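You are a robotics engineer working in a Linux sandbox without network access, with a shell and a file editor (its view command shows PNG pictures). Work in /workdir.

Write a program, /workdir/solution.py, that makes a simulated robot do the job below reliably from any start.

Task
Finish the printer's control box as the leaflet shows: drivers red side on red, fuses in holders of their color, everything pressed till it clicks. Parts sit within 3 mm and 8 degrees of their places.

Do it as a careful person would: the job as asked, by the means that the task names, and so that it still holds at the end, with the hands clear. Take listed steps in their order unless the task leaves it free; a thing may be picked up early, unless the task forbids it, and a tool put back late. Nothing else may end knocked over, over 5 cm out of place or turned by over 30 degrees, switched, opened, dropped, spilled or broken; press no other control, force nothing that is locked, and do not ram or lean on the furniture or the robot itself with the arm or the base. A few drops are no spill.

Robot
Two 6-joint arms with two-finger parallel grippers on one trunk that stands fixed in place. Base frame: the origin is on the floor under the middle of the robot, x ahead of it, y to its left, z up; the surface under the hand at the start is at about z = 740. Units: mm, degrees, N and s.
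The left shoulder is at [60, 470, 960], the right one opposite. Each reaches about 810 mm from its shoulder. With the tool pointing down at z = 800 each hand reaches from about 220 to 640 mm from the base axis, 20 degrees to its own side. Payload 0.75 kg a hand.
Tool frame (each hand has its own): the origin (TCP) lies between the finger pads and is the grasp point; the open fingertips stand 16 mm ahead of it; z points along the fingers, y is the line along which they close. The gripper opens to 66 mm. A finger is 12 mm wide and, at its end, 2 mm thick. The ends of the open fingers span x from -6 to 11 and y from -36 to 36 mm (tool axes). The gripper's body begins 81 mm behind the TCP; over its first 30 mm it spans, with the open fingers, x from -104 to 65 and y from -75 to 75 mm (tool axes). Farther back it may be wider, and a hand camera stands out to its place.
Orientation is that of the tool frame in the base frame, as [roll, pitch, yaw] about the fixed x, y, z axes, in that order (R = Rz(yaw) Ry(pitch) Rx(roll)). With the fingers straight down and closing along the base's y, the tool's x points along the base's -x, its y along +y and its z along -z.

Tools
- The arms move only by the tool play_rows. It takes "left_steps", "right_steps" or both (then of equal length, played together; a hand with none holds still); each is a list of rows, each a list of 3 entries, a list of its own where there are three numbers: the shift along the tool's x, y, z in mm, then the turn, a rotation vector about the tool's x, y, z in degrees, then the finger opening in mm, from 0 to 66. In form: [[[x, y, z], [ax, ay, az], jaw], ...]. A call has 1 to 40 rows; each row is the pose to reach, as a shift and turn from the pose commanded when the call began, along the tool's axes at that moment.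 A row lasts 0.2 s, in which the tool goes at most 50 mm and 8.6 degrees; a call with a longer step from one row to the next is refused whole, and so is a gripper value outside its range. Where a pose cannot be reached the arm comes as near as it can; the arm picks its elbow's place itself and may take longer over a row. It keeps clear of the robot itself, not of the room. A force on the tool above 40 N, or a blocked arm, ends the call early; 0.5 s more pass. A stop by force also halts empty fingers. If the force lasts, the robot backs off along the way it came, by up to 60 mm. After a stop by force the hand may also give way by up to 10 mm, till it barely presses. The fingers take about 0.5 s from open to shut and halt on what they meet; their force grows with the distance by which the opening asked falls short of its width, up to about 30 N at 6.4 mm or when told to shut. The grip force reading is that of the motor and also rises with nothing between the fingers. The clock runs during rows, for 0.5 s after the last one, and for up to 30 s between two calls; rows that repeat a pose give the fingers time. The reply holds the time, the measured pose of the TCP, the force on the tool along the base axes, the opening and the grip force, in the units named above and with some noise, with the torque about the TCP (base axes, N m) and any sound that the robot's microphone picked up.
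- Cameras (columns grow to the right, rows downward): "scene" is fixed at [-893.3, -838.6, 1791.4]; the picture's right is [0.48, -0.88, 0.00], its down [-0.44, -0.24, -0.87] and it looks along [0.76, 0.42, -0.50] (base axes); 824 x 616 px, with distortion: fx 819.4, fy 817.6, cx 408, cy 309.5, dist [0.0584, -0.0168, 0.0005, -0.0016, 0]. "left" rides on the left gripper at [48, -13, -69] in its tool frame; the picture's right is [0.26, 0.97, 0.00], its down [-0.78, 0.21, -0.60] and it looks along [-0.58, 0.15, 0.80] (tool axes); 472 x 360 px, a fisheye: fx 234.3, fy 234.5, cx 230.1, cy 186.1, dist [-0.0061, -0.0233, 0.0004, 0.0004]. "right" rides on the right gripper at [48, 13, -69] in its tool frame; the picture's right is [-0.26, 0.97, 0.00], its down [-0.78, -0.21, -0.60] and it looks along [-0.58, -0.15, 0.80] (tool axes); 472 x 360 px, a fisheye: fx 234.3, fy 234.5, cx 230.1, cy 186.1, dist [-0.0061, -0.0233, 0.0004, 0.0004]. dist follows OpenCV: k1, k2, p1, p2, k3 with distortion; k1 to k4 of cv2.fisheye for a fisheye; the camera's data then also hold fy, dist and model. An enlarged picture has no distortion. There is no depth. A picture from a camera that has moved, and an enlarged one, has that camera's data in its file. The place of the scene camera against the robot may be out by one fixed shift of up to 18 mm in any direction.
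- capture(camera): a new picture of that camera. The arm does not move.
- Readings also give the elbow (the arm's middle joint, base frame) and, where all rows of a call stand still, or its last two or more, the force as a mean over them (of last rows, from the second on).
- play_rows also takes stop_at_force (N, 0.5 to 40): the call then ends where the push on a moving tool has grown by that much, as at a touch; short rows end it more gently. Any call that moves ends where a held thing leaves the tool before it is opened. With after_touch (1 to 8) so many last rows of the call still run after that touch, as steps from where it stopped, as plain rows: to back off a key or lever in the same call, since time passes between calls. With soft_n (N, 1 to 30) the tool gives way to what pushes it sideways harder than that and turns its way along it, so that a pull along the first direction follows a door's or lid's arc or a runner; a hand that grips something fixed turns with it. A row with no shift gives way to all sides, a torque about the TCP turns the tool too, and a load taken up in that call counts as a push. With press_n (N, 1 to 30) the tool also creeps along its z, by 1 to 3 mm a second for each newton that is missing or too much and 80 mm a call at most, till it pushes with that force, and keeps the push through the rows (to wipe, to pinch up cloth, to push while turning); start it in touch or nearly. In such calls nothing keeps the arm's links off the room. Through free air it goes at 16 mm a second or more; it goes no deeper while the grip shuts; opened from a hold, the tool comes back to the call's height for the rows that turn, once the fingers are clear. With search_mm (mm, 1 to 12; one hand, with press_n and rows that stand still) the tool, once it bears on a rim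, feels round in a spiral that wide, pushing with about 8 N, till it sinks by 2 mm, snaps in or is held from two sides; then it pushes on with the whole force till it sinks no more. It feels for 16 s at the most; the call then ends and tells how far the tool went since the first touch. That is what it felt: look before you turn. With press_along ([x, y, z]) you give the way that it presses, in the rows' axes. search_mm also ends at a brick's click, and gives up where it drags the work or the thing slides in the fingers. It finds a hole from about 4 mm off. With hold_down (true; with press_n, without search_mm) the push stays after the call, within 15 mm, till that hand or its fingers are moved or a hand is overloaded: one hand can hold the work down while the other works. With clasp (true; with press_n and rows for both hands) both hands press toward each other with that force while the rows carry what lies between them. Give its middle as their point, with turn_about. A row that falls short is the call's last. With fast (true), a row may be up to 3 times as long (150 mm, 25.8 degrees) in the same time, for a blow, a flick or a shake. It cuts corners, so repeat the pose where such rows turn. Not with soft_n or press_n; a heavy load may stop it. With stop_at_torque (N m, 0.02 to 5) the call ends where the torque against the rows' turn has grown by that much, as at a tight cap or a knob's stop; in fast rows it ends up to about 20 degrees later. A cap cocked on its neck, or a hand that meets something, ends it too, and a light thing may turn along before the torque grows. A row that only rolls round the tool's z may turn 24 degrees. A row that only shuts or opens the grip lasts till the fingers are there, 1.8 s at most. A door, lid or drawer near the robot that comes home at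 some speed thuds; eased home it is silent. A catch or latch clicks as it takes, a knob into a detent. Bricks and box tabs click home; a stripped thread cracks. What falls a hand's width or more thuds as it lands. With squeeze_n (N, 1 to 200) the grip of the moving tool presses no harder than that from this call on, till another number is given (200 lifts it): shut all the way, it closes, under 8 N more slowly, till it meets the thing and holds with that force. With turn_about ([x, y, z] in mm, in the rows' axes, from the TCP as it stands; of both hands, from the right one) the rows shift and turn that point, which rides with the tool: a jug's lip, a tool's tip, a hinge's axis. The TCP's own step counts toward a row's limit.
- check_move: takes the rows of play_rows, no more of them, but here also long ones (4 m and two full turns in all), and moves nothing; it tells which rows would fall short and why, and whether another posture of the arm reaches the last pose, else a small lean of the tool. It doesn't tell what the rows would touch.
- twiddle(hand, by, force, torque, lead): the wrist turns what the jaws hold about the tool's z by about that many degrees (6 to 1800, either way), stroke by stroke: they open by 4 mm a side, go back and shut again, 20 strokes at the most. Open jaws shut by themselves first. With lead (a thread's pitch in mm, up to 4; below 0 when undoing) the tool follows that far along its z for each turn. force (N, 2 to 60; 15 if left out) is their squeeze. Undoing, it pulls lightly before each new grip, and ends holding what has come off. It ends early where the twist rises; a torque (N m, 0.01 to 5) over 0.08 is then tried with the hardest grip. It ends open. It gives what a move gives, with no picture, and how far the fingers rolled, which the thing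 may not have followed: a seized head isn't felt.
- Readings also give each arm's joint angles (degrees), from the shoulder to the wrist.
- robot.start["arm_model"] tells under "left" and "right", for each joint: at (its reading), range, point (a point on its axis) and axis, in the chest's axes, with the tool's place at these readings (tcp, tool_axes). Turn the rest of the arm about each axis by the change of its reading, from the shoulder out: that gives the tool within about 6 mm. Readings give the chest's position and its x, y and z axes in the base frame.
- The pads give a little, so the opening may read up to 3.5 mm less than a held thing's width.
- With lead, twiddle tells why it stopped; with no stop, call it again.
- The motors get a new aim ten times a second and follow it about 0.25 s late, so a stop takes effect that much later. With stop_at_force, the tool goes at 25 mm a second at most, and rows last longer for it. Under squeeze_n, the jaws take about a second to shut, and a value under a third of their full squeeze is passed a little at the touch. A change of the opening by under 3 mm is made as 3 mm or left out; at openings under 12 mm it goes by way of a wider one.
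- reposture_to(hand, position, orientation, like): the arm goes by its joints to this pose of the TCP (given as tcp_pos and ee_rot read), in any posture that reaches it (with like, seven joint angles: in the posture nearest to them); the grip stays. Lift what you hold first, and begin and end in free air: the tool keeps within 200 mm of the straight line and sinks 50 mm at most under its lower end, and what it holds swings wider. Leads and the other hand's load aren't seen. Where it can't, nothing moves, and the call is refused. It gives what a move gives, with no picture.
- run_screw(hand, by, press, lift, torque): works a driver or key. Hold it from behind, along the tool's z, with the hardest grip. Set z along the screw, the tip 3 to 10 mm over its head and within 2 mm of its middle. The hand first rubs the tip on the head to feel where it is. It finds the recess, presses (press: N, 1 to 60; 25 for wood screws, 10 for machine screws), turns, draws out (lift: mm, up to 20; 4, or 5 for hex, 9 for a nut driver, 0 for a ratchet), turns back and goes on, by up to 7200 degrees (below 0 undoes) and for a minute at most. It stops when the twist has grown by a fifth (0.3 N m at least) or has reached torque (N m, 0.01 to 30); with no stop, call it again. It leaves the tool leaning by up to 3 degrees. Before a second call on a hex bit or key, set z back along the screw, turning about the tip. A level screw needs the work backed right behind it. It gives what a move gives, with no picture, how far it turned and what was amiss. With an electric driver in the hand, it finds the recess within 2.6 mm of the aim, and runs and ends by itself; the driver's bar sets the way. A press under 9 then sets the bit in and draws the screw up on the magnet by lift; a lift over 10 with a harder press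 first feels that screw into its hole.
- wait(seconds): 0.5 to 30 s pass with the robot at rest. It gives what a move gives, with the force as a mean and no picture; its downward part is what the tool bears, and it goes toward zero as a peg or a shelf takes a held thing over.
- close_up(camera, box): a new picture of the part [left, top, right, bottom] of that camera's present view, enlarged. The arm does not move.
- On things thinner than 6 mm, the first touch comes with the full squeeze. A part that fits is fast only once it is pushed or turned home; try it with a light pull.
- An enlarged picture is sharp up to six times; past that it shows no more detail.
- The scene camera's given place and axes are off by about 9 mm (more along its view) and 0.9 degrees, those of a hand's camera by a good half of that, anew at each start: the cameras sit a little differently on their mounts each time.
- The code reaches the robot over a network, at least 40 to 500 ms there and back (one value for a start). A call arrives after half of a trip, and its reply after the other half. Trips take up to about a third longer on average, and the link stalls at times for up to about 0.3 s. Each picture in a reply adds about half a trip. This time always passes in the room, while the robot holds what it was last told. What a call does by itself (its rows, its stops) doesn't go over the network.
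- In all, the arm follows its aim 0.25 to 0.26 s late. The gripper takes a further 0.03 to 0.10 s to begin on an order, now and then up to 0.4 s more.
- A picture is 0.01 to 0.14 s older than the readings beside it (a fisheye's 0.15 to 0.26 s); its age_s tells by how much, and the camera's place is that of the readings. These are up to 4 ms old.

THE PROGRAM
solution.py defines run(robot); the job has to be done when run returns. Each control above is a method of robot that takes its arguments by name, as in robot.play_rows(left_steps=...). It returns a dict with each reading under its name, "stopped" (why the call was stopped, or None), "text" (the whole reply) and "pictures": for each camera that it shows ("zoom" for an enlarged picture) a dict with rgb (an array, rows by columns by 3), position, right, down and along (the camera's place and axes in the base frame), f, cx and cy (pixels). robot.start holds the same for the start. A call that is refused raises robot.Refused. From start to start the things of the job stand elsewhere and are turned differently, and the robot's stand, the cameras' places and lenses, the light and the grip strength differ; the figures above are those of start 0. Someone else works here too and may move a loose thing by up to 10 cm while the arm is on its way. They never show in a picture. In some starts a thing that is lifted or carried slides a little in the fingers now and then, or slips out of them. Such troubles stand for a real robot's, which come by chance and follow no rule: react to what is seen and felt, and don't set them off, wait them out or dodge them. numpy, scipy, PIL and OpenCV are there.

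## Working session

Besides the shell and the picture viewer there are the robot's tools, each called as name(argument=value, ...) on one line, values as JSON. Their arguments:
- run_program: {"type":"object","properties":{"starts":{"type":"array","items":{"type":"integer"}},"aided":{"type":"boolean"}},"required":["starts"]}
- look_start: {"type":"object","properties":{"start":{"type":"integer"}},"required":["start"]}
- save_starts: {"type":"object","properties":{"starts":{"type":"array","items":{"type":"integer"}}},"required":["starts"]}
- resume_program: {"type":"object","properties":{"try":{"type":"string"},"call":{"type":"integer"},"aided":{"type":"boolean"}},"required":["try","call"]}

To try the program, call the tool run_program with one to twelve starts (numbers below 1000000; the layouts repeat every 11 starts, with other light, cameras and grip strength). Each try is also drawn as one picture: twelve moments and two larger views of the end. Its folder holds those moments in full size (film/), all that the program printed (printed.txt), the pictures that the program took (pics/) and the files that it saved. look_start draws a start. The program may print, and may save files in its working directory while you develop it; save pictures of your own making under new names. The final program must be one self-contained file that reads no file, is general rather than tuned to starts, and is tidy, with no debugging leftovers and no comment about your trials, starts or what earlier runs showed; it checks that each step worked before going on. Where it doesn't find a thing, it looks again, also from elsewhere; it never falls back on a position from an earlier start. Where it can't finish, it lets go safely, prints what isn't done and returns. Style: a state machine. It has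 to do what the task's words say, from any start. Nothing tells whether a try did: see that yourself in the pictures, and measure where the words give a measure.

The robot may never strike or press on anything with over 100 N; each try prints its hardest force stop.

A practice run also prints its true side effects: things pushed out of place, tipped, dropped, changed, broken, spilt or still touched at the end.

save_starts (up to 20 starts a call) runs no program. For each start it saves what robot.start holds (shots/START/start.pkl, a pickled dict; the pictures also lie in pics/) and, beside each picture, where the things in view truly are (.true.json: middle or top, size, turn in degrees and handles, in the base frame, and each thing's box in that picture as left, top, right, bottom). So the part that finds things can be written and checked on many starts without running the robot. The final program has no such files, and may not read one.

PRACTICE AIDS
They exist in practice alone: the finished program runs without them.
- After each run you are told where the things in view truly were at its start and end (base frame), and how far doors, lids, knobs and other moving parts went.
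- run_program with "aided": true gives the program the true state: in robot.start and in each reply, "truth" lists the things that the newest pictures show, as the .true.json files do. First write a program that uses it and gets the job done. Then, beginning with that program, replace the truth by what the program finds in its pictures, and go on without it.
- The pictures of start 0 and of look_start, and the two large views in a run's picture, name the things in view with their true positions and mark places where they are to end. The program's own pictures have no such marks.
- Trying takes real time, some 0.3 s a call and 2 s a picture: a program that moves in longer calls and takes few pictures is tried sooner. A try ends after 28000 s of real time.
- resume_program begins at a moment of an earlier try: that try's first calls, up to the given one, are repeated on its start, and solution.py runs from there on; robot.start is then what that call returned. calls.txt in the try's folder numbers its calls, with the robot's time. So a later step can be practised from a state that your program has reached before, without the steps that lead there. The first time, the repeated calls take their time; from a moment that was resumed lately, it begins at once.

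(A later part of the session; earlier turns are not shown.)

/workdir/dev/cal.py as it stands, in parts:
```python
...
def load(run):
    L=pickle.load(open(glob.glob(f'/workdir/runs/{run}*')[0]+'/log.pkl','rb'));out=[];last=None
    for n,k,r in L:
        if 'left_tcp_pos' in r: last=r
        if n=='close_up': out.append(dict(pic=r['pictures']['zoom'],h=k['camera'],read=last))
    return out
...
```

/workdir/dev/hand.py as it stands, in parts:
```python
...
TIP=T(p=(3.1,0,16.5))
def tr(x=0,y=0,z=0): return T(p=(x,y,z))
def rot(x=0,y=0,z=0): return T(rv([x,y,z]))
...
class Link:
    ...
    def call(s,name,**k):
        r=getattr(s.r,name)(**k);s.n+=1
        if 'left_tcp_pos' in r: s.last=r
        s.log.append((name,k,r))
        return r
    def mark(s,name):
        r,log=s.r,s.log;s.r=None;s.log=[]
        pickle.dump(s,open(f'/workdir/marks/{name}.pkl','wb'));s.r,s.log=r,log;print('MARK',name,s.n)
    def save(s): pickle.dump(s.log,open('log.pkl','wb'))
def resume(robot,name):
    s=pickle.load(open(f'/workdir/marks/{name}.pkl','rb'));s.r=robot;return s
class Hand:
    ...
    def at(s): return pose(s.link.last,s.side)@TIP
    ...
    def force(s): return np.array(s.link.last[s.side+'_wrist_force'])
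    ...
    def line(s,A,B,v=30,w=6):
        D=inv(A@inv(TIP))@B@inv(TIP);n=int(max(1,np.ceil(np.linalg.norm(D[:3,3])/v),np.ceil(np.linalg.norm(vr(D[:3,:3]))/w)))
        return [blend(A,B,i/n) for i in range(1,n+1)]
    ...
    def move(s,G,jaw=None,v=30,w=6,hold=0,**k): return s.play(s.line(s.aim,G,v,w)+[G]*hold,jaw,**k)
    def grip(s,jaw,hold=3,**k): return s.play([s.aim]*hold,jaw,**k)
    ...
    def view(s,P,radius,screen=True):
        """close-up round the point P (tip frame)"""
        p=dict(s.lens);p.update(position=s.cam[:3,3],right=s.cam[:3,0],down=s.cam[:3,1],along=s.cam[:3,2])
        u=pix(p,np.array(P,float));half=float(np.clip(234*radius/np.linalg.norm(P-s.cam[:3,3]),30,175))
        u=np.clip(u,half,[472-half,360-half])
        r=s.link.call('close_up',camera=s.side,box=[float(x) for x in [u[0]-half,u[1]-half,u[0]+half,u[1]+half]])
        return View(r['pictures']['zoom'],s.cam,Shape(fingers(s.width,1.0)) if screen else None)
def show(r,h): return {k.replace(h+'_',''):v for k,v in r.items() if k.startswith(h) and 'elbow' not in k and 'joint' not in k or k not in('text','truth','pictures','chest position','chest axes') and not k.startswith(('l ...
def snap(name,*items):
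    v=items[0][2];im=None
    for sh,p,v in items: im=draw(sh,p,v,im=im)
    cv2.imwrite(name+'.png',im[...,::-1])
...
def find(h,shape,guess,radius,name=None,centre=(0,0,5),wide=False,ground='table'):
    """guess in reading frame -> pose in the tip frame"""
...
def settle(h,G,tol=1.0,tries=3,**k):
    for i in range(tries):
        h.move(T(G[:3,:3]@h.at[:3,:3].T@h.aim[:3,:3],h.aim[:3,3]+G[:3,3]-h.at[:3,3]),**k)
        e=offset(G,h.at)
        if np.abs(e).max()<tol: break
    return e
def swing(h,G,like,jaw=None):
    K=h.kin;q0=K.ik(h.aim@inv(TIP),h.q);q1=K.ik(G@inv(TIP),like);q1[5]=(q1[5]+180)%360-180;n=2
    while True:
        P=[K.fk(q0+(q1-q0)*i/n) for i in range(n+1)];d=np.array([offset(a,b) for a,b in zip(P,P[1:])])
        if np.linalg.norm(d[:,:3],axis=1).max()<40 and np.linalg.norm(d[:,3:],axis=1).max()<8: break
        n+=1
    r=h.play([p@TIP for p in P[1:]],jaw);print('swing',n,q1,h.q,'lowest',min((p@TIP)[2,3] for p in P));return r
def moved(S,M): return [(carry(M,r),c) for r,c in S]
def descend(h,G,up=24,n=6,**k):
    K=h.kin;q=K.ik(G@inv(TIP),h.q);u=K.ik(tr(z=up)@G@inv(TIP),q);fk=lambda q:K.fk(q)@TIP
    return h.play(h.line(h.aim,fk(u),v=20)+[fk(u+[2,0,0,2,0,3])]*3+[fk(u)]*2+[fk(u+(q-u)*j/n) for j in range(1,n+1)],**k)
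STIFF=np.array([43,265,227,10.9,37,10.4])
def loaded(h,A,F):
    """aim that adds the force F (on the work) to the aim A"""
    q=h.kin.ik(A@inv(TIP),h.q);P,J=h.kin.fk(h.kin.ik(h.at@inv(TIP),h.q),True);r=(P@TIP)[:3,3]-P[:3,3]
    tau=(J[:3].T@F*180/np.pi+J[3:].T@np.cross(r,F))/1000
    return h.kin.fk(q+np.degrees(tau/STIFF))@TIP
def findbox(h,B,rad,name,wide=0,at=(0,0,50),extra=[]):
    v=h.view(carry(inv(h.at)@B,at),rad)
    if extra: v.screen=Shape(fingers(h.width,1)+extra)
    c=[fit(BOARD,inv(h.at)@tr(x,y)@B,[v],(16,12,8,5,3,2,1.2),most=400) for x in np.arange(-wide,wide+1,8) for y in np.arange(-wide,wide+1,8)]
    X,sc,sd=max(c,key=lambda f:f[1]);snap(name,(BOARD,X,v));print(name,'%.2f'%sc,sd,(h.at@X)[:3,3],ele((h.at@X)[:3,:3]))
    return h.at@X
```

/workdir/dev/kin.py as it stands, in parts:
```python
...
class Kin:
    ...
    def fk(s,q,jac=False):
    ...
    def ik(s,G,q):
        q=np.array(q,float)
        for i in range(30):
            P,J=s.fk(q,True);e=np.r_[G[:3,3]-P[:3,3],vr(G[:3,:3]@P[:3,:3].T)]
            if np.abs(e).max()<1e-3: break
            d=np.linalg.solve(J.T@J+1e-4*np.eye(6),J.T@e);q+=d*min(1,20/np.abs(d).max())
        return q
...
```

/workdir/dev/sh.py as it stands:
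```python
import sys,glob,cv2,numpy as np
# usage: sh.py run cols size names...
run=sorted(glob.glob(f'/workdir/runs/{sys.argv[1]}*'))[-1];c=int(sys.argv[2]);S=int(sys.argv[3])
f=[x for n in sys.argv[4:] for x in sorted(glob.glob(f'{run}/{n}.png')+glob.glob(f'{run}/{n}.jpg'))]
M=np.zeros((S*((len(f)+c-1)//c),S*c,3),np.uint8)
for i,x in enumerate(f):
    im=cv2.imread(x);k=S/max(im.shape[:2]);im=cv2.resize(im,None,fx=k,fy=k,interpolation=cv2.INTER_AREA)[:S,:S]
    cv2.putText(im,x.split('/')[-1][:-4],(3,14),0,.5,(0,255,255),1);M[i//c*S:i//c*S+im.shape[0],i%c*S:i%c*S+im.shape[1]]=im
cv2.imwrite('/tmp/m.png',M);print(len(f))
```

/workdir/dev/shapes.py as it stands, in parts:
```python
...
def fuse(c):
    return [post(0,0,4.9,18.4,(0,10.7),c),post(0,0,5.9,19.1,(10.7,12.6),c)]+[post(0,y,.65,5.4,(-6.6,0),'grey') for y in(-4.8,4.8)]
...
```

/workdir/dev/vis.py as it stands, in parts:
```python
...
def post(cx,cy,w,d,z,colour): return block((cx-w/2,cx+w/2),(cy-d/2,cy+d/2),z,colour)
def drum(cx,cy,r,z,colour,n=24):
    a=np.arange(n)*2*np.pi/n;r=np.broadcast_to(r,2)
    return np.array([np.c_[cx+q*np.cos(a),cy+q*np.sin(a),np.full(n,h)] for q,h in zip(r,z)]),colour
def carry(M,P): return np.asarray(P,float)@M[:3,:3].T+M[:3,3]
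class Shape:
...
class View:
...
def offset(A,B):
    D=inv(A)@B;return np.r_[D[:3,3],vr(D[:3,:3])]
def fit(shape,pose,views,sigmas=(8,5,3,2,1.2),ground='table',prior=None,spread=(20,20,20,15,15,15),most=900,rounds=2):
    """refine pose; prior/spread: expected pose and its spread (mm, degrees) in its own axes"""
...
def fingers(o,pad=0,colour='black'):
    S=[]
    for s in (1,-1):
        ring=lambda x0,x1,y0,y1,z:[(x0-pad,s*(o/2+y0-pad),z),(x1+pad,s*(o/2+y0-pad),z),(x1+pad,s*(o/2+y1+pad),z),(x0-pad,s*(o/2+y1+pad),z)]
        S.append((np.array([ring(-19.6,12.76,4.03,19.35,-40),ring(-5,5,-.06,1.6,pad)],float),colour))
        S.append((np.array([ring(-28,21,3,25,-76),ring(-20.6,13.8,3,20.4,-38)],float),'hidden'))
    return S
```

View /tmp/m.png

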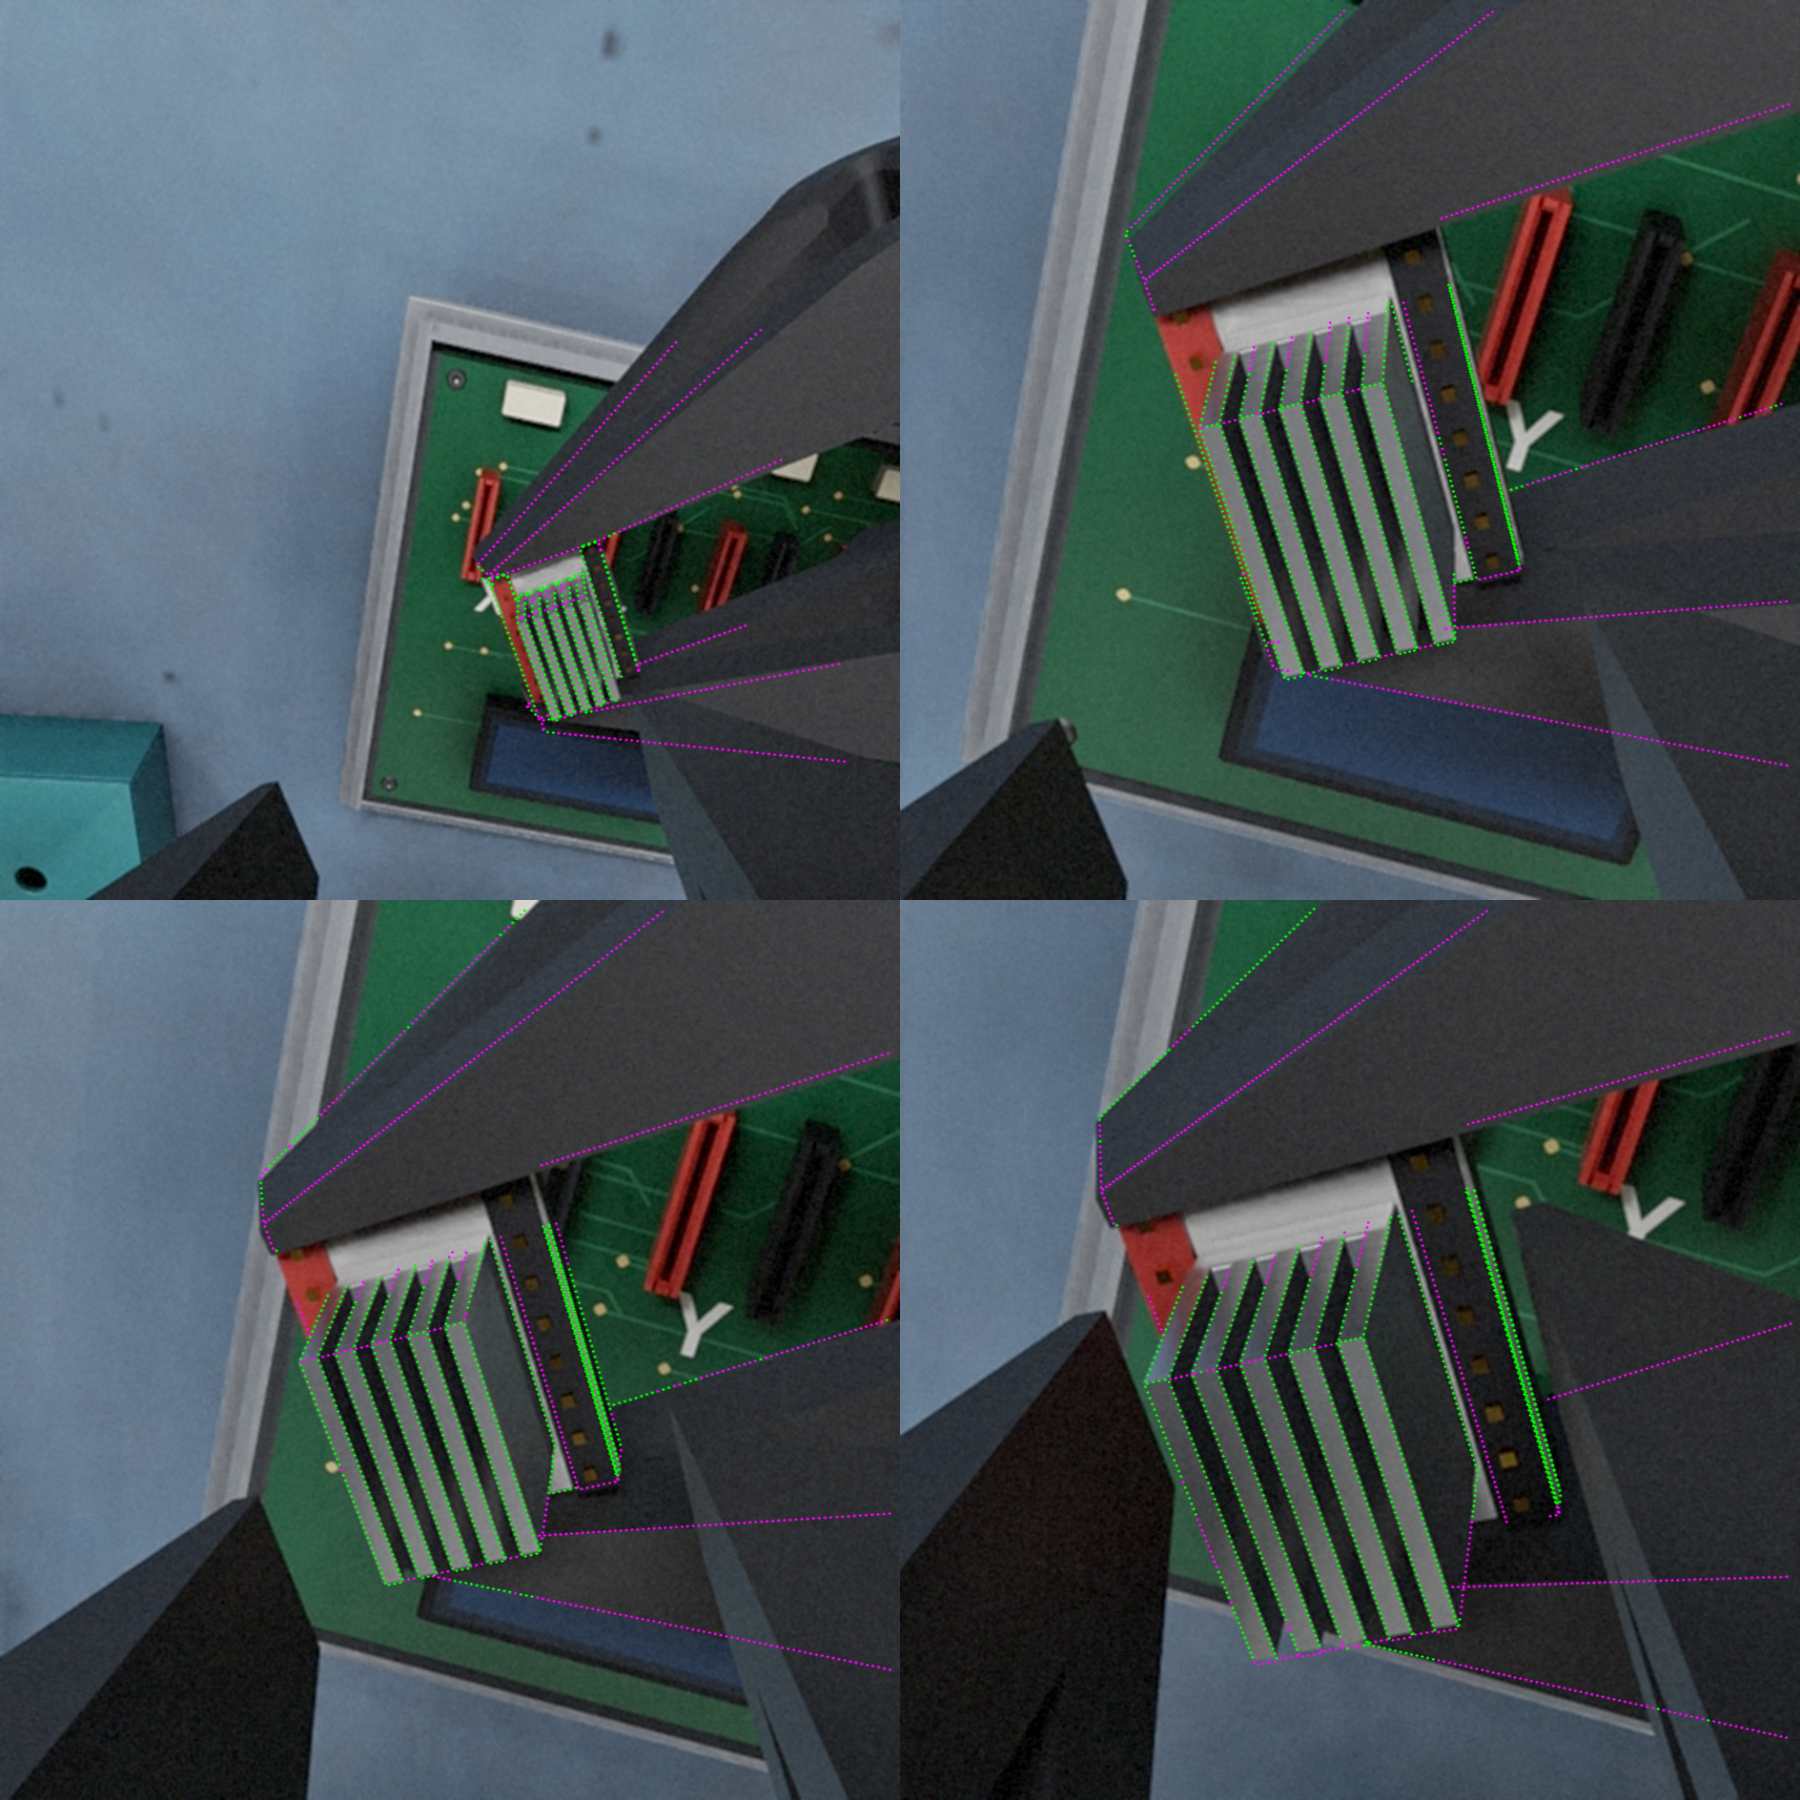

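```bash
cd /workdir && cat >> dev/shapes.py <<'EOF'
def cover(gy=2.5,gw=26,gl=70,H=38,top=56):
    S=[post(0,0,186,126,(0,H),'teal'),post(0,gy,gl,gw,(H,top),'teal'),post(-33,-31,48,19,(H-1,H+.1),'grey'),drum(60,-31,4.5,(H-1,H+.1),'black',16)]
    return S+[post(7*k,gy,2.5,18,(top-1,top+.1),'black') for k in range(-4,5)]
COVER=Shape(cover())
def knob(): return [drum(0,0,(12.5,12.2),(0,17),'orange'),drum(0,0,(12.2,11.3),(17,18),'orange')]
KNOB=Shape(knob())
EOF
cat > solution.py <<'EOF'
import sys; sys.path.insert(0,'/workdir/dev')
from hand import *
def run(robot):
    k=resume(robot,'given2');L,R=k.L,k.R;Y=k.Y;B=k.B;F=FUSE['yellow']
    L.move(tr(-30,200,50)@L.aim)
    seat=tr(69,22,55.73)
    G=B@seat@tr(z=60)@inv(Y);print(R.kin.ik(G@inv(TIP),R.q));settle(R,G,tol=3)
    def look(B,Y,rad,name,wide=0):
        v=R.view(carry(inv(R.at)@B@seat,(0,0,0)) if rad>50 else carry(Y,(0,0,-3)),rad)
        if rad<50:
            ray=Y[:3,3]-v.cam[:3,3];ray/=np.linalg.norm(ray)
            Y,sy,sd=max((fit(F,tr(*(ray*d))@Y,[v],(5,3,2,1.2),'any') for d in(-4,0,4)),key=lambda f:f[1]);print('Y %.2f'%sy,sd,Y[:3,3],ele(Y[:3,:3]))
        w=View(dict(rgb=v.rgb,f=v.f,cx=v.c[0]+.5,cy=v.c[1]+.5),v.cam,Shape(fingers(R.width,1)+moved(fuse('red'),Y)))
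        c=[fit(BOARD,inv(R.at)@tr(x,y)@B,[w],(16,12,8,5,3,2,1.2),most=400) for x in np.arange(-wide,wide+1,8) for y in np.arange(-wide,wide+1,8)]
        X,sc,sd=max(c,key=lambda f:f[1]);snap(name,(F,Y,v),(BOARD,X,w));print(name,'%.2f'%sc,sd,'rel',offset(X@seat,Y))
        return R.at@X,Y
    B,Y=look(B,Y,110,'c0',8)
    hover=lambda:B@seat@tr(z=6.6+4)@inv(Y)
    settle(R,tr(z=15)@hover(),tol=2)
    B,Y=look(B,Y,40,'c1')
    C=hover()
    for i in range(3):
        descend(R,C);B,Y=look(B,Y,35,'c%d'%(i+2));G=hover()
        C=T(G[:3,:3]@R.at[:3,:3].T@C[:3,:3],C[:3,3]+G[:3,3]-R.at[:3,3])
    k.B,k.Y,k.C=B,Y,C;k.mark('hover2')
    print(show(descend(R,tr(z=-9)@C,up=33,n=8),'right'))
    B,Y=look(B,Y,35,'d0');A=R.aim
    for f in(5,10,15,20,25):
        r=R.move(loaded(R,A,-f*B[:3,2]),v=3);print(f,show(r,'right'))
        if 'heard' in r: break
    B,Y=look(B,Y,35,'d1')
    print(show(R.move(A,v=10),'right'));print(show(R.grip(16,3),'right'))
    R.move(tr(z=60)@R.aim)
    B=findbox(R,B,50,'d2',0,(50,22,55));k.B=B
    R.move(tr(z=100)@R.aim)
    C=tr(557,-237,740)@rot(z=-174)
    g=tr(0,2.5,41)@rot(x=180)
    print([R.kin.ik(C@g@rot(z=a)@inv(TIP),R.q) for a in(0,180)],[R.kin.ik(B@tr(z=41)@g@rot(z=a)@inv(TIP),R.q) for a in(0,180)])
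    k.mark('fused')
    k.save()
EOF
```

```text
(no output)
```

resume_program(try="021_start1", call=129, aided=true)

```text
start 1: the program ran to its end; ended at 222 s after 24 calls; force stops 0; side effects: none; picture: runs/022_start1/film.png
truly, at the start (base frame, mm): control box middle [394.0, -30.0, 784.0], turned 90.0 degrees; stepper driver middle [464.0, 196.0, 747.0], turned -76.0 degrees; stepper driver middle [473.0, 131.0, 747.0], turned 112.0 degrees; stepper driver middle [674.0, 122.0, 747.0], turned 80.0 degrees; stepper driver middle [533.0, -23.0, 747.0], turned -67.0 degrees; red fuse middle [533.0, -72.0, 743.0], turned -3.0 degrees; yellow fuse middle [295.0, 82.0, 743.0], turned -165.0 degrees; box cover middle [557.0, -237.0, 768.0], turned -174.0 degrees; menu knob middle [536.0, 97.0, 749.0], turned 33.0 degrees; fuse rack middle [647.0, 205.0, 746.0], turned -90.0 degrees
truly, at the end (base frame, mm): control box middle [366.0, -104.0, 784.0], turned 105.0 degrees; stepper driver middle [464.0, 196.0, 747.0], turned -76.0 degrees; stepper driver middle [361.0, -170.0, 800.0], turned 105.0 degrees; stepper driver middle [674.0, 122.0, 747.0], turned 80.0 degrees; stepper driver middle [533.0, -23.0, 747.0], turned -67.0 degrees; red fuse middle [533.0, -72.0, 743.0], turned -3.0 degrees; yellow fuse middle [323.0, -81.0, 796.0], turned -73.0 degrees; box cover middle [557.0, -237.0, 768.0], turned -174.0 degrees; menu knob middle [536.0, 97.0, 749.0], turned 33.0 degrees; fuse rack middle [647.0, 205.0, 746.0], turned -90.0 degrees
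7  -0.45  88.81]
c4 0.67 [0.53 1.02 0.6  1.1  0.59 0.16] rel [ 8.37 18.02 22.72  7.18  1.02 -1.08]
MARK hover2 140
{'stopped': None, 'time_s': 201.1, 'tcp_pos': [349.5, -38.9, 805.5], 'ee_rot': [179.3, 3.3, -167.1], 'wrist_force': [0.7, 1.2, 8.0], 'torque': [-0.05, 0.18, -0.04], 'grip_width': 0.0, 'gripper_force': 25.8}
Y 0.24 [ 1.68  4.81 10.86  6.33  2.86  2.15] [2.81 3.64 2.52] [-176.82    1.69   89.75]
d0 0.59 [0.17 0.56 0.36 0.64 0.22 0.12] rel [-4.02 -8.73 -8.49  0.54 -2.13 -0.14]
5 {'stopped': None, 'time_s': 203.1, 'tcp_pos': [349.5, -38.9, 805.4], 'ee_rot': [179.2, 3.4, -167.1], 'wrist_force': [1.9, 3.1, 14.8], 'torque': [-0.08, 0.21, 0.01], 'grip_width': 0.0, 'gripper_force': 25.9}
10 {'stopped': None, 'time_s': 204.4, 'tcp_pos': [349.5, -38.9, 805.3], 'ee_rot': [179.1, 3.4, -167.1], 'wrist_force': [-0.4, 0.7, 16.6], 'torque': [-0.01, 0.16, 0.0], 'grip_width': 0.0, 'gripper_force': 25.4}
15 {'stopped': None, 'time_s': 205.8, 'tcp_pos': [349.5, -39.0, 805.2], 'ee_rot': [179.1, 3.4, -167.2], 'wrist_force': [-0.3, 0.8, 20.7], 'torque': [-0.11, 0.21, -0.03], 'grip_width': 0.0, 'gripper_force': 25.6}
20 {'stopped': None, 'time_s': 207.2, 'tcp_pos': [349.5, -39.0, 805.1], 'ee_rot': [179.1, 3.3, -167.2], 'wrist_force': [0.2, 0.8, 24.2], 'torque': [0.02, 0.23, 0.03], 'grip_width': 0.0, 'gripper_force': 25.3}
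25 {'stopped': None, 'time_s': 208.7, 'tcp_pos': [349.5, -39.1, 805.0], 'ee_rot': [179.0, 3.3, -167.3], 'wrist_force': [0.0, -0.1, 28.2], 'torque': [0.03, 0.1, -0.01], 'grip_width': 0.0, 'gripper_force': 25.0}
Y 0.23 [ 2.69  5.84 14.91  6.56  4.28  3.26] [-1.49  3.27  6.81] [177.91   2.95  88.89]
d1 0.63 [0.17 0.53 0.33 0.64 0.21 0.12] rel [ -4.47 -13.22 -12.92  -4.72  -3.68   0.49]
{'stopped': None, 'time_s': 210.8, 'tcp_pos': [349.5, -39.1, 805.1], 'ee_rot': [179.0, 3.3, -167.3], 'wrist_force': [-0.7, 0.0, 7.0], 'torque': [0.01, -0.02, 0.04], 'grip_width': 0.0, 'gripper_force': 25.2}
{'stopped': None, 'time_s': 217.9, 'tcp_pos': [349.7, -39.6, 807.1], 'ee_rot': [179.1, 3.3, -167.2], 'wrist_force': [-1.1, -1.6, 2.8], 'mean force': [-1.23, -1.74, 2.89], 'torque': [-0.21, 0.03, -0.03], 'grip_width': 0.7, 'gripper_force': 0.0}
d2 0.34 [0.26 0.29 0.24 0.31 0.3  0.15] [370.86 -98.34 736.49] [  4.77  -0.04 107.54]
[array([24.76, 50.9 , 59.75,  0.02, 69.4 , 18.72]), array([  24.99,   49.52,   62.44,   -0.02,   67.99, -161.05])] [array([ 48.4 ,  37.57,  77.59,   2.7 ,  68.91, 119.76]), array([ 49.02,  38.2 ,  76.43,   2.65,  69.46, -59.59])]
MARK fused 153
```

```bash
cd /workdir && head -14 runs/022_start1/printed.txt | cut -c1-200; python3 dev/sh.py 022 4 460 'c?' 'd?'; python3 - <<'EOF'
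import pickle
L=pickle.load(open('/workdir/runs/022_start1/log.pkl','rb'))
for i,(n,k,r) in enumerate(L):
    if n=='play_rows': print(i,list(k),r['right_tcp_pos'],r['right_grip_width'],r['right_wrist_force'],r.get('heard'),r['stopped'],[(t['centre'],t['tilt']) for t in r['truth'] if 'yellow' in t['name']])
EOF
```

```text
[56.97 36.36 69.6   2.35 74.81 43.1 ]
c0 0.63 [0.64 0.67 0.85 0.8  0.53 0.17] rel [-0.66  6.57 63.7   0.31 -1.11  0.24]
Y 0.44 [1.62 2.62 7.4  2.16 2.34 5.51] [-3.62 -0.17 12.61] [176.6   -0.05  90.24]
c1 0.73 [0.36 0.6  0.47 0.68 0.42 0.13] rel [ 1.55 -1.75 23.77 -0.17  0.11 -0.42]
Y 0.45 [0.92 1.71 4.94 1.57 1.69 3.89] [-2.86  0.47 10.95] [176.56   0.54  88.94]
c2 0.71 [0.3  1.07 0.63 1.2  0.36 0.15] rel [ 4.4  -5.85 31.91 -2.28 -1.89  1.15]
Y 0.46 [1.01 1.76 5.13 1.65 1.84 3.78] [-2.79  0.54 10.81] [176.5    0.22  88.23]
c3 0.70 [0.29 0.67 0.44 0.77 0.35 0.12] rel [ 0.4  -0.7   8.94  0.19  0.36  0.68]
STOP right stopped in row 3 (right hand): the held thing left the tool; the commanded pose is now the measured one
Y 0.15 [2.26 3.46 8.63 2.8  5.2  7.04] [-1.53  1.4   9.67] [179.77  -0.45  88.81]
c4 0.67 [0.53 1.02 0.6  1.1  0.59 0.16] rel [ 8.37 18.02 22.72  7.18  1.02 -1.08]
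MARK hover2 140
{'stopped': None, 'time_s': 201.1, 'tcp_pos': [349.5, -38.9, 805.5], 'ee_rot': [179.3, 3.3, -167.1], 'wrist_force': [0.7, 1.2, 8.0], 'torque': [-0.05, 0.18, -0.04], 'grip_width': 0.0, 'gripper_force':
Y 0.24 [ 1.68  4.81 10.86  6.33  2.86  2.15] [2.81 3.64 2.52] [-176.82    1.69   89.75]
8
0 ['left_steps'] [308.4, -63.5, 977.0] 4.8 [-1.6, -1.2, 0.1] None None [([308.0, -67.0, 952.0], 1)]
1 ['right_steps'] [330.1, -36.2, 885.7] 4.8 [-3.9, -6.5, -0.3] None None [([329.0, -39.0, 861.0], 1)]
3 ['right_steps'] [336.4, -31.7, 847.4] 4.8 [-4.8, -7.1, 1.3] None None [([336.0, -35.0, 822.0], 1)]
5 ['right_steps'] [341.0, -29.0, 853.7] 4.8 [1.1, 0.7, 2.8] None None [([341.0, -31.0, 829.0], 2)]
7 ['right_steps'] [337.4, -33.1, 830.4] 4.8 [-0.5, 1.8, 2.2] None None [([336.0, -37.0, 806.0], 1)]
9 ['right_steps'] [318.8, -29.3, 841.5] 0.0 [0.1, 0.0, -0.2] None stopped in row 3 (right hand): the held thing left the tool; the commanded pose is now the measured one [([336.0, -52.0, 797.0], 84)]
11 ['right_steps'] [349.5, -38.9, 805.5] 0.0 [0.7, 1.2, 8.0] None None [([336.0, -50.0, 794.0], 35)]
13 ['right_steps'] [349.5, -38.9, 805.4] 0.0 [1.9, 3.1, 14.8] None None [([336.0, -50.0, 794.0], 35)]
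14 ['right_steps'] [349.5, -38.9, 805.3] 0.0 [-0.4, 0.7, 16.6] None None [([336.0, -50.0, 794.0], 35)]
15 ['right_steps'] [349.5, -39.0, 805.2] 0.0 [-0.3, 0.8, 20.7] None None [([336.0, -50.0, 794.0], 35)]
16 ['right_steps'] [349.5, -39.0, 805.1] 0.0 [0.2, 0.8, 24.2] None None [([336.0, -50.0, 794.0], 35)]
17 ['right_steps'] [349.5, -39.1, 805.0] 0.0 [0.0, -0.1, 28.2] None None [([336.0, -50.0, 794.0], 35)]
19 ['right_steps'] [349.5, -39.1, 805.1] 0.0 [-0.7, 0.0, 7.0] None None [([336.0, -51.0, 794.0], 34)]
20 ['right_steps'] [349.7, -39.6, 807.1] 0.7 [-1.1, -1.6, 2.8] None None [([337.0, -52.0, 796.0], 28)]
21 ['right_steps'] [344.4, -46.5, 844.2] 15.9 [0.2, -0.3, -2.4] None None [([323.0, -82.0, 796.0], 175)]
23 ['right_steps'] [346.1, -44.6, 943.7] 15.9 [0.1, -0.1, -2.1] None None [([323.0, -81.0, 796.0], 180)]
```

View /tmp/m.png

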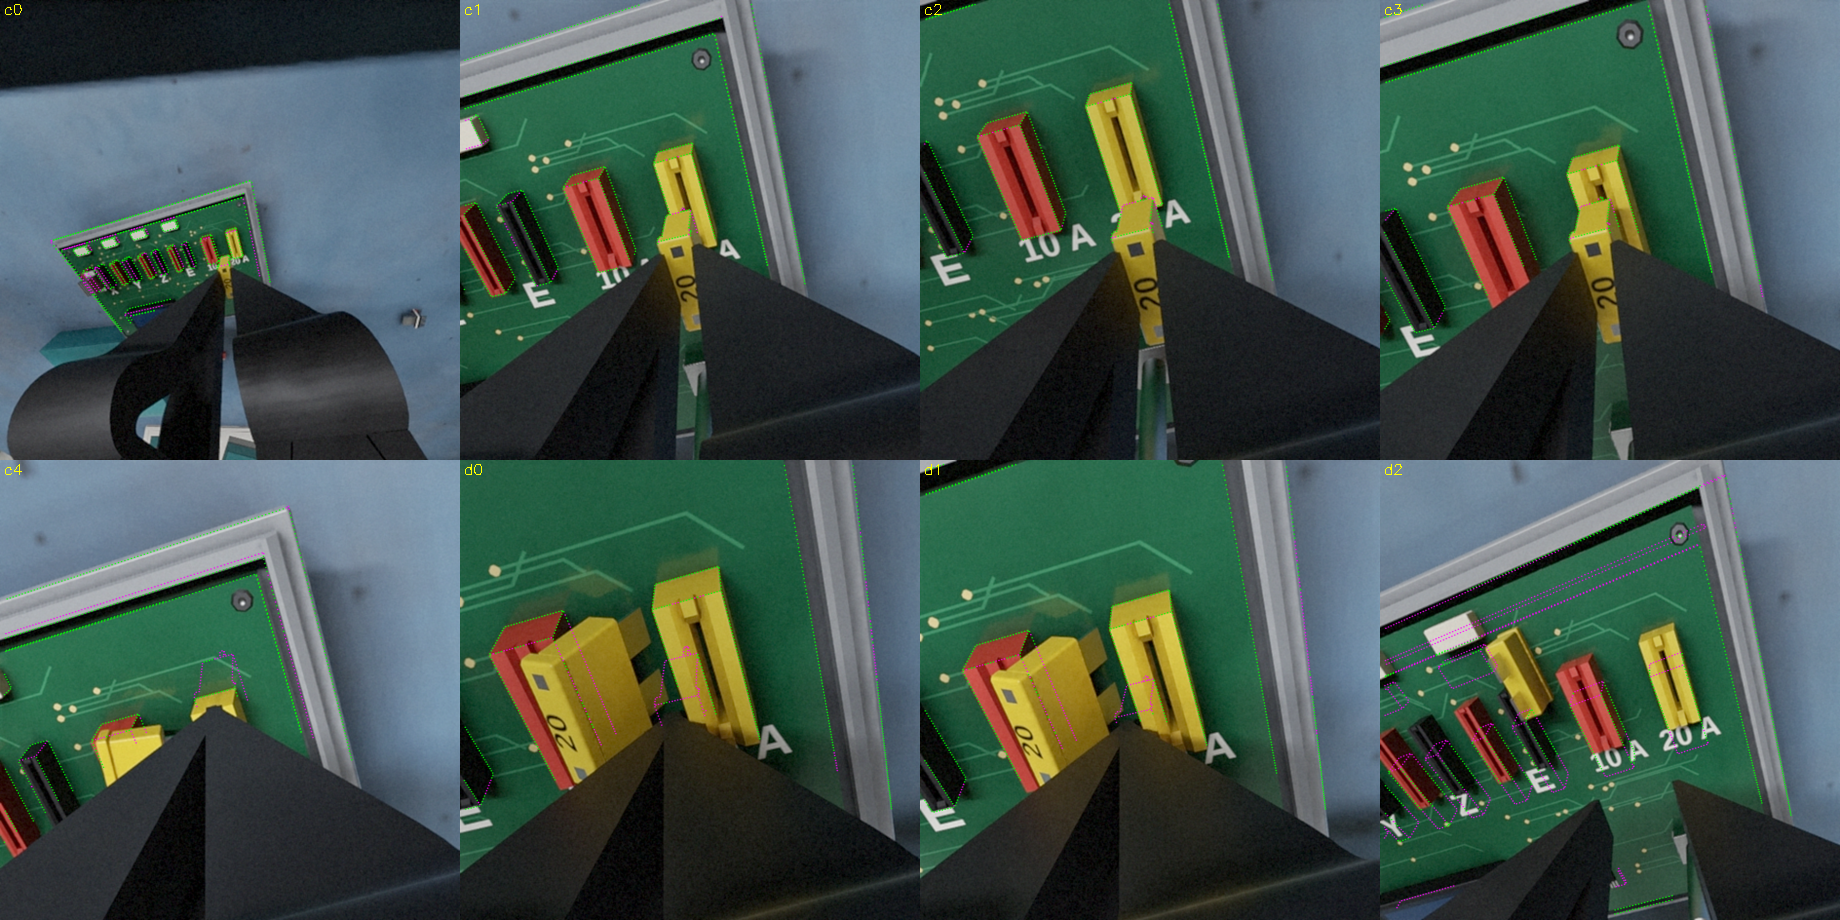

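```bash
cd /workdir
python3 - <<'EOF'
s=open('/workdir/dev/hand.py').read()
s=s.replace("h.line(h.aim,fk(u),v=20)+[fk(u+[2,0,0,2,0,3])]*3+[fk(u)]*2+","h.line(h.aim,fk(u),v=20)+[fk(u)]*2+[fk(u+[1,0,0,1.5,0,2])]*3+[fk(u)]*2+").replace("def descend(h,G,up=24","def descend(h,G,up=30")
open('/workdir/dev/hand.py','w').write(s)
EOF
cat > solution.py <<'EOF'
import sys; sys.path.insert(0,'/workdir/dev')
from hand import *
def run(robot):
    k=resume(robot,'fused');L,R=k.L,k.R;B=k.B
    B=findbox(R,tr(366,-104,740)@rot(z=106),120,'f0',8)
    C=tr(557,-237,740)@rot(z=-174)
    g=tr(0,2.5,41)@rot(x=180)
    swing(R,tr(z=130)@C@g,[25,30,60,0,80,18],jaw=46)
    X=find(R,COVER,C,130,'f1',centre=(0,0,38),wide=10);C=R.at@X
    settle(R,C@tr(z=50)@g,tol=2)
    X=find(R,COVER,C,100,'f2',centre=(0,0,38));C=R.at@X
    settle(R,C@tr(z=20)@g,tol=2)
    X=find(R,COVER,C,90,'f3',centre=(0,0,38));C=R.at@X
    print(settle(R,C@g,v=8))
    print(show(R.grip(0,4),'right'))
    X=find(R,COVER,C,90,'f4',centre=(0,0,38))
    print(show(R.move(tr(z=125)@R.aim,v=15),'right'))
    X=find(R,COVER,R.at@X,150,'f5',centre=(0,0,38))
    k.call('close_up',camera='scene',box=[400,250,650,500])
    k.B,k.X=B,X;k.mark('coverheld')
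    swing(R,B@tr(z=100)@inv(X),[48,30,70,0,80,120])
    settle(R,B@tr(z=100)@inv(X),tol=2)
    R.view(np.array([20,0,40.]),400);k.call('capture',camera='right');k.call('close_up',camera='scene',box=[300,250,550,500])
    k.mark('coverover')
    k.save()
EOF
```

```text
(no output)
```

resume_program(try="022_start1", call=153, aided=true)

```text
start 1: the program ran to its end; ended at 244 s after 19 calls; force stops 0; side effects: none; picture: runs/023_start1/film.png
truly, at the start (base frame, mm): control box middle [394.0, -30.0, 784.0], turned 90.0 degrees; stepper driver middle [464.0, 196.0, 747.0], turned -76.0 degrees; stepper driver middle [473.0, 131.0, 747.0], turned 112.0 degrees; stepper driver middle [674.0, 122.0, 747.0], turned 80.0 degrees; stepper driver middle [533.0, -23.0, 747.0], turned -67.0 degrees; red fuse middle [533.0, -72.0, 743.0], turned -3.0 degrees; yellow fuse middle [295.0, 82.0, 743.0], turned -165.0 degrees; box cover middle [557.0, -237.0, 768.0], turned -174.0 degrees; menu knob middle [536.0, 97.0, 749.0], turned 33.0 degrees; fuse rack middle [647.0, 205.0, 746.0], turned -90.0 degrees
truly, at the end (base frame, mm): control box middle [366.0, -104.0, 784.0], turned 105.0 degrees; stepper driver middle [361.0, -170.0, 800.0], turned 105.0 degrees; stepper driver middle [674.0, 122.0, 747.0], turned 80.0 degrees; stepper driver middle [533.0, -23.0, 747.0], turned -67.0 degrees; red fuse middle [533.0, -72.0, 743.0], turned -3.0 degrees; yellow fuse middle [323.0, -81.0, 796.0], turned -73.0 degrees; box cover middle [555.0, -240.0, 768.0], turned -173.0 degrees; menu knob middle [536.0, 97.0, 749.0], turned 33.0 degrees; fuse rack middle [647.0, 205.0, 746.0], turned -90.0 degrees
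f0 0.66 [0.6  0.64 0.77 0.78 0.57 0.21] [368.49 -97.28 739.19] [ -0.64  -0.85 107.31]
swing 8 [24.76 43.99 47.39  0.02 88.66 18.72] [24.4 44.  47.4  0.7 89.  18.7] lowest 910.9998437758308
f1 score 0.81 sd [0.26 0.38 0.5  0.65 0.36 0.16] X [ -7.26   4.99 171.13] [-179.94   -1.72   -1.94]
f2 score 0.76 sd [0.16 0.23 0.32 0.39 0.26 0.16] X [ 1.96  1.76 90.44] [179.91   0.3    0.29]
f3 score 0.73 sd [0.25 0.28 0.54 0.48 0.46 0.22] X [-0.82  1.43 61.31] [179.93  -0.37   0.28]
[ 0.77  0.36  0.69  0.17  0.17 -0.38]
{'stopped': None, 'time_s': 233.8, 'tcp_pos': [560.5, -237.0, 795.9], 'ee_rot': [179.8, 0.9, -172.1], 'wrist_force': [-5.6, -2.1, 2.3], 'mean force': [-4.28, -2.15, 2.04], 'torque': [0.11, -0.21, 0.04], 'grip_width': 29.3, 'gripper_force': 32.7}
f4 score 0.71 sd [0.18 0.23 0.38 0.35 0.34 0.21] X [-0.68  3.24 39.88] [179.82  -0.21   0.31]
STOP right stopped in row 7 (right hand): the held thing left the tool; the commanded pose is now the measured one
{'stopped': 'stopped in row 7 (right hand): the held thing left the tool; the commanded pose is now the measured one', 'time_s': 237.1, 'tcp_pos': [554.9, -239.5, 868.7], 'ee_rot': [-179.5, -1.4, -172.1], 'wrist_force': [-5.5, -1.5, 0.0], 'torque': [-0.02, -0.09, -0.01], 'grip_width': 0.0, 'gripper_force': 22.0, 'stopped in row 7 (right hand)': 'the held thing left the tool; the commanded pose is now the measured one'}
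f5 score 0.12 sd [1.04 1.21 1.84 1.29 1.64 1.06] X [ 1.57 -1.99 42.14] [-171.13    6.26   -2.23]
MARK coverheld 167
swing 11 [ 55.13  25.28  86.69 -11.19  64.25 135.14] [ 55.2  26.1  86.7 -11.8  63.9 135.2] lowest 852.2815117062604
MARK coverover 172
```

```bash
cd /workdir && python3 dev/sh.py 023 3 600 'f[1-5]'
cat > solution.py <<'EOF'
import sys; sys.path.insert(0,'/workdir/dev')
from hand import *
def run(robot):
    k=resume(robot,'coverheld');L,R=k.L,k.R;B=k.B
    C=tr(555,-240,740)@rot(z=-173)
    g=tr(0,2.5,41)@rot(x=180)
    for i in range(4):
        settle(R,C@tr(z=50)@g,tol=2,jaw=46)
        X=find(R,COVER,C,100,'f2',centre=(0,0,38),wide=10);C=R.at@X
        settle(R,C@tr(z=20)@g,tol=2)
        X=find(R,COVER,C,90,'f3',centre=(0,0,38));C=R.at@X
        print(settle(R,C@g,v=8))
        R.grip(0,4);A=R.aim
        for j in range(6):
            r=R.move(tr(z=125)@A,v=15);print(i,j,r['right_tcp_pos'],r['right_wrist_force'],r['right_grip_width'],[(t['centre'],t['tilt']) for t in r['truth'] if 'cover' in t['name']],r['time_s'])
            if r['stopped']: break
            if i==3: k.X=X;k.mark('coverheld');return
            r=R.move(tr(z=20)@A,v=15)
            if r['stopped']: break
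        else:
            R.move(A);R.grip(46)
    k.save()
EOF
```

```text
5
```

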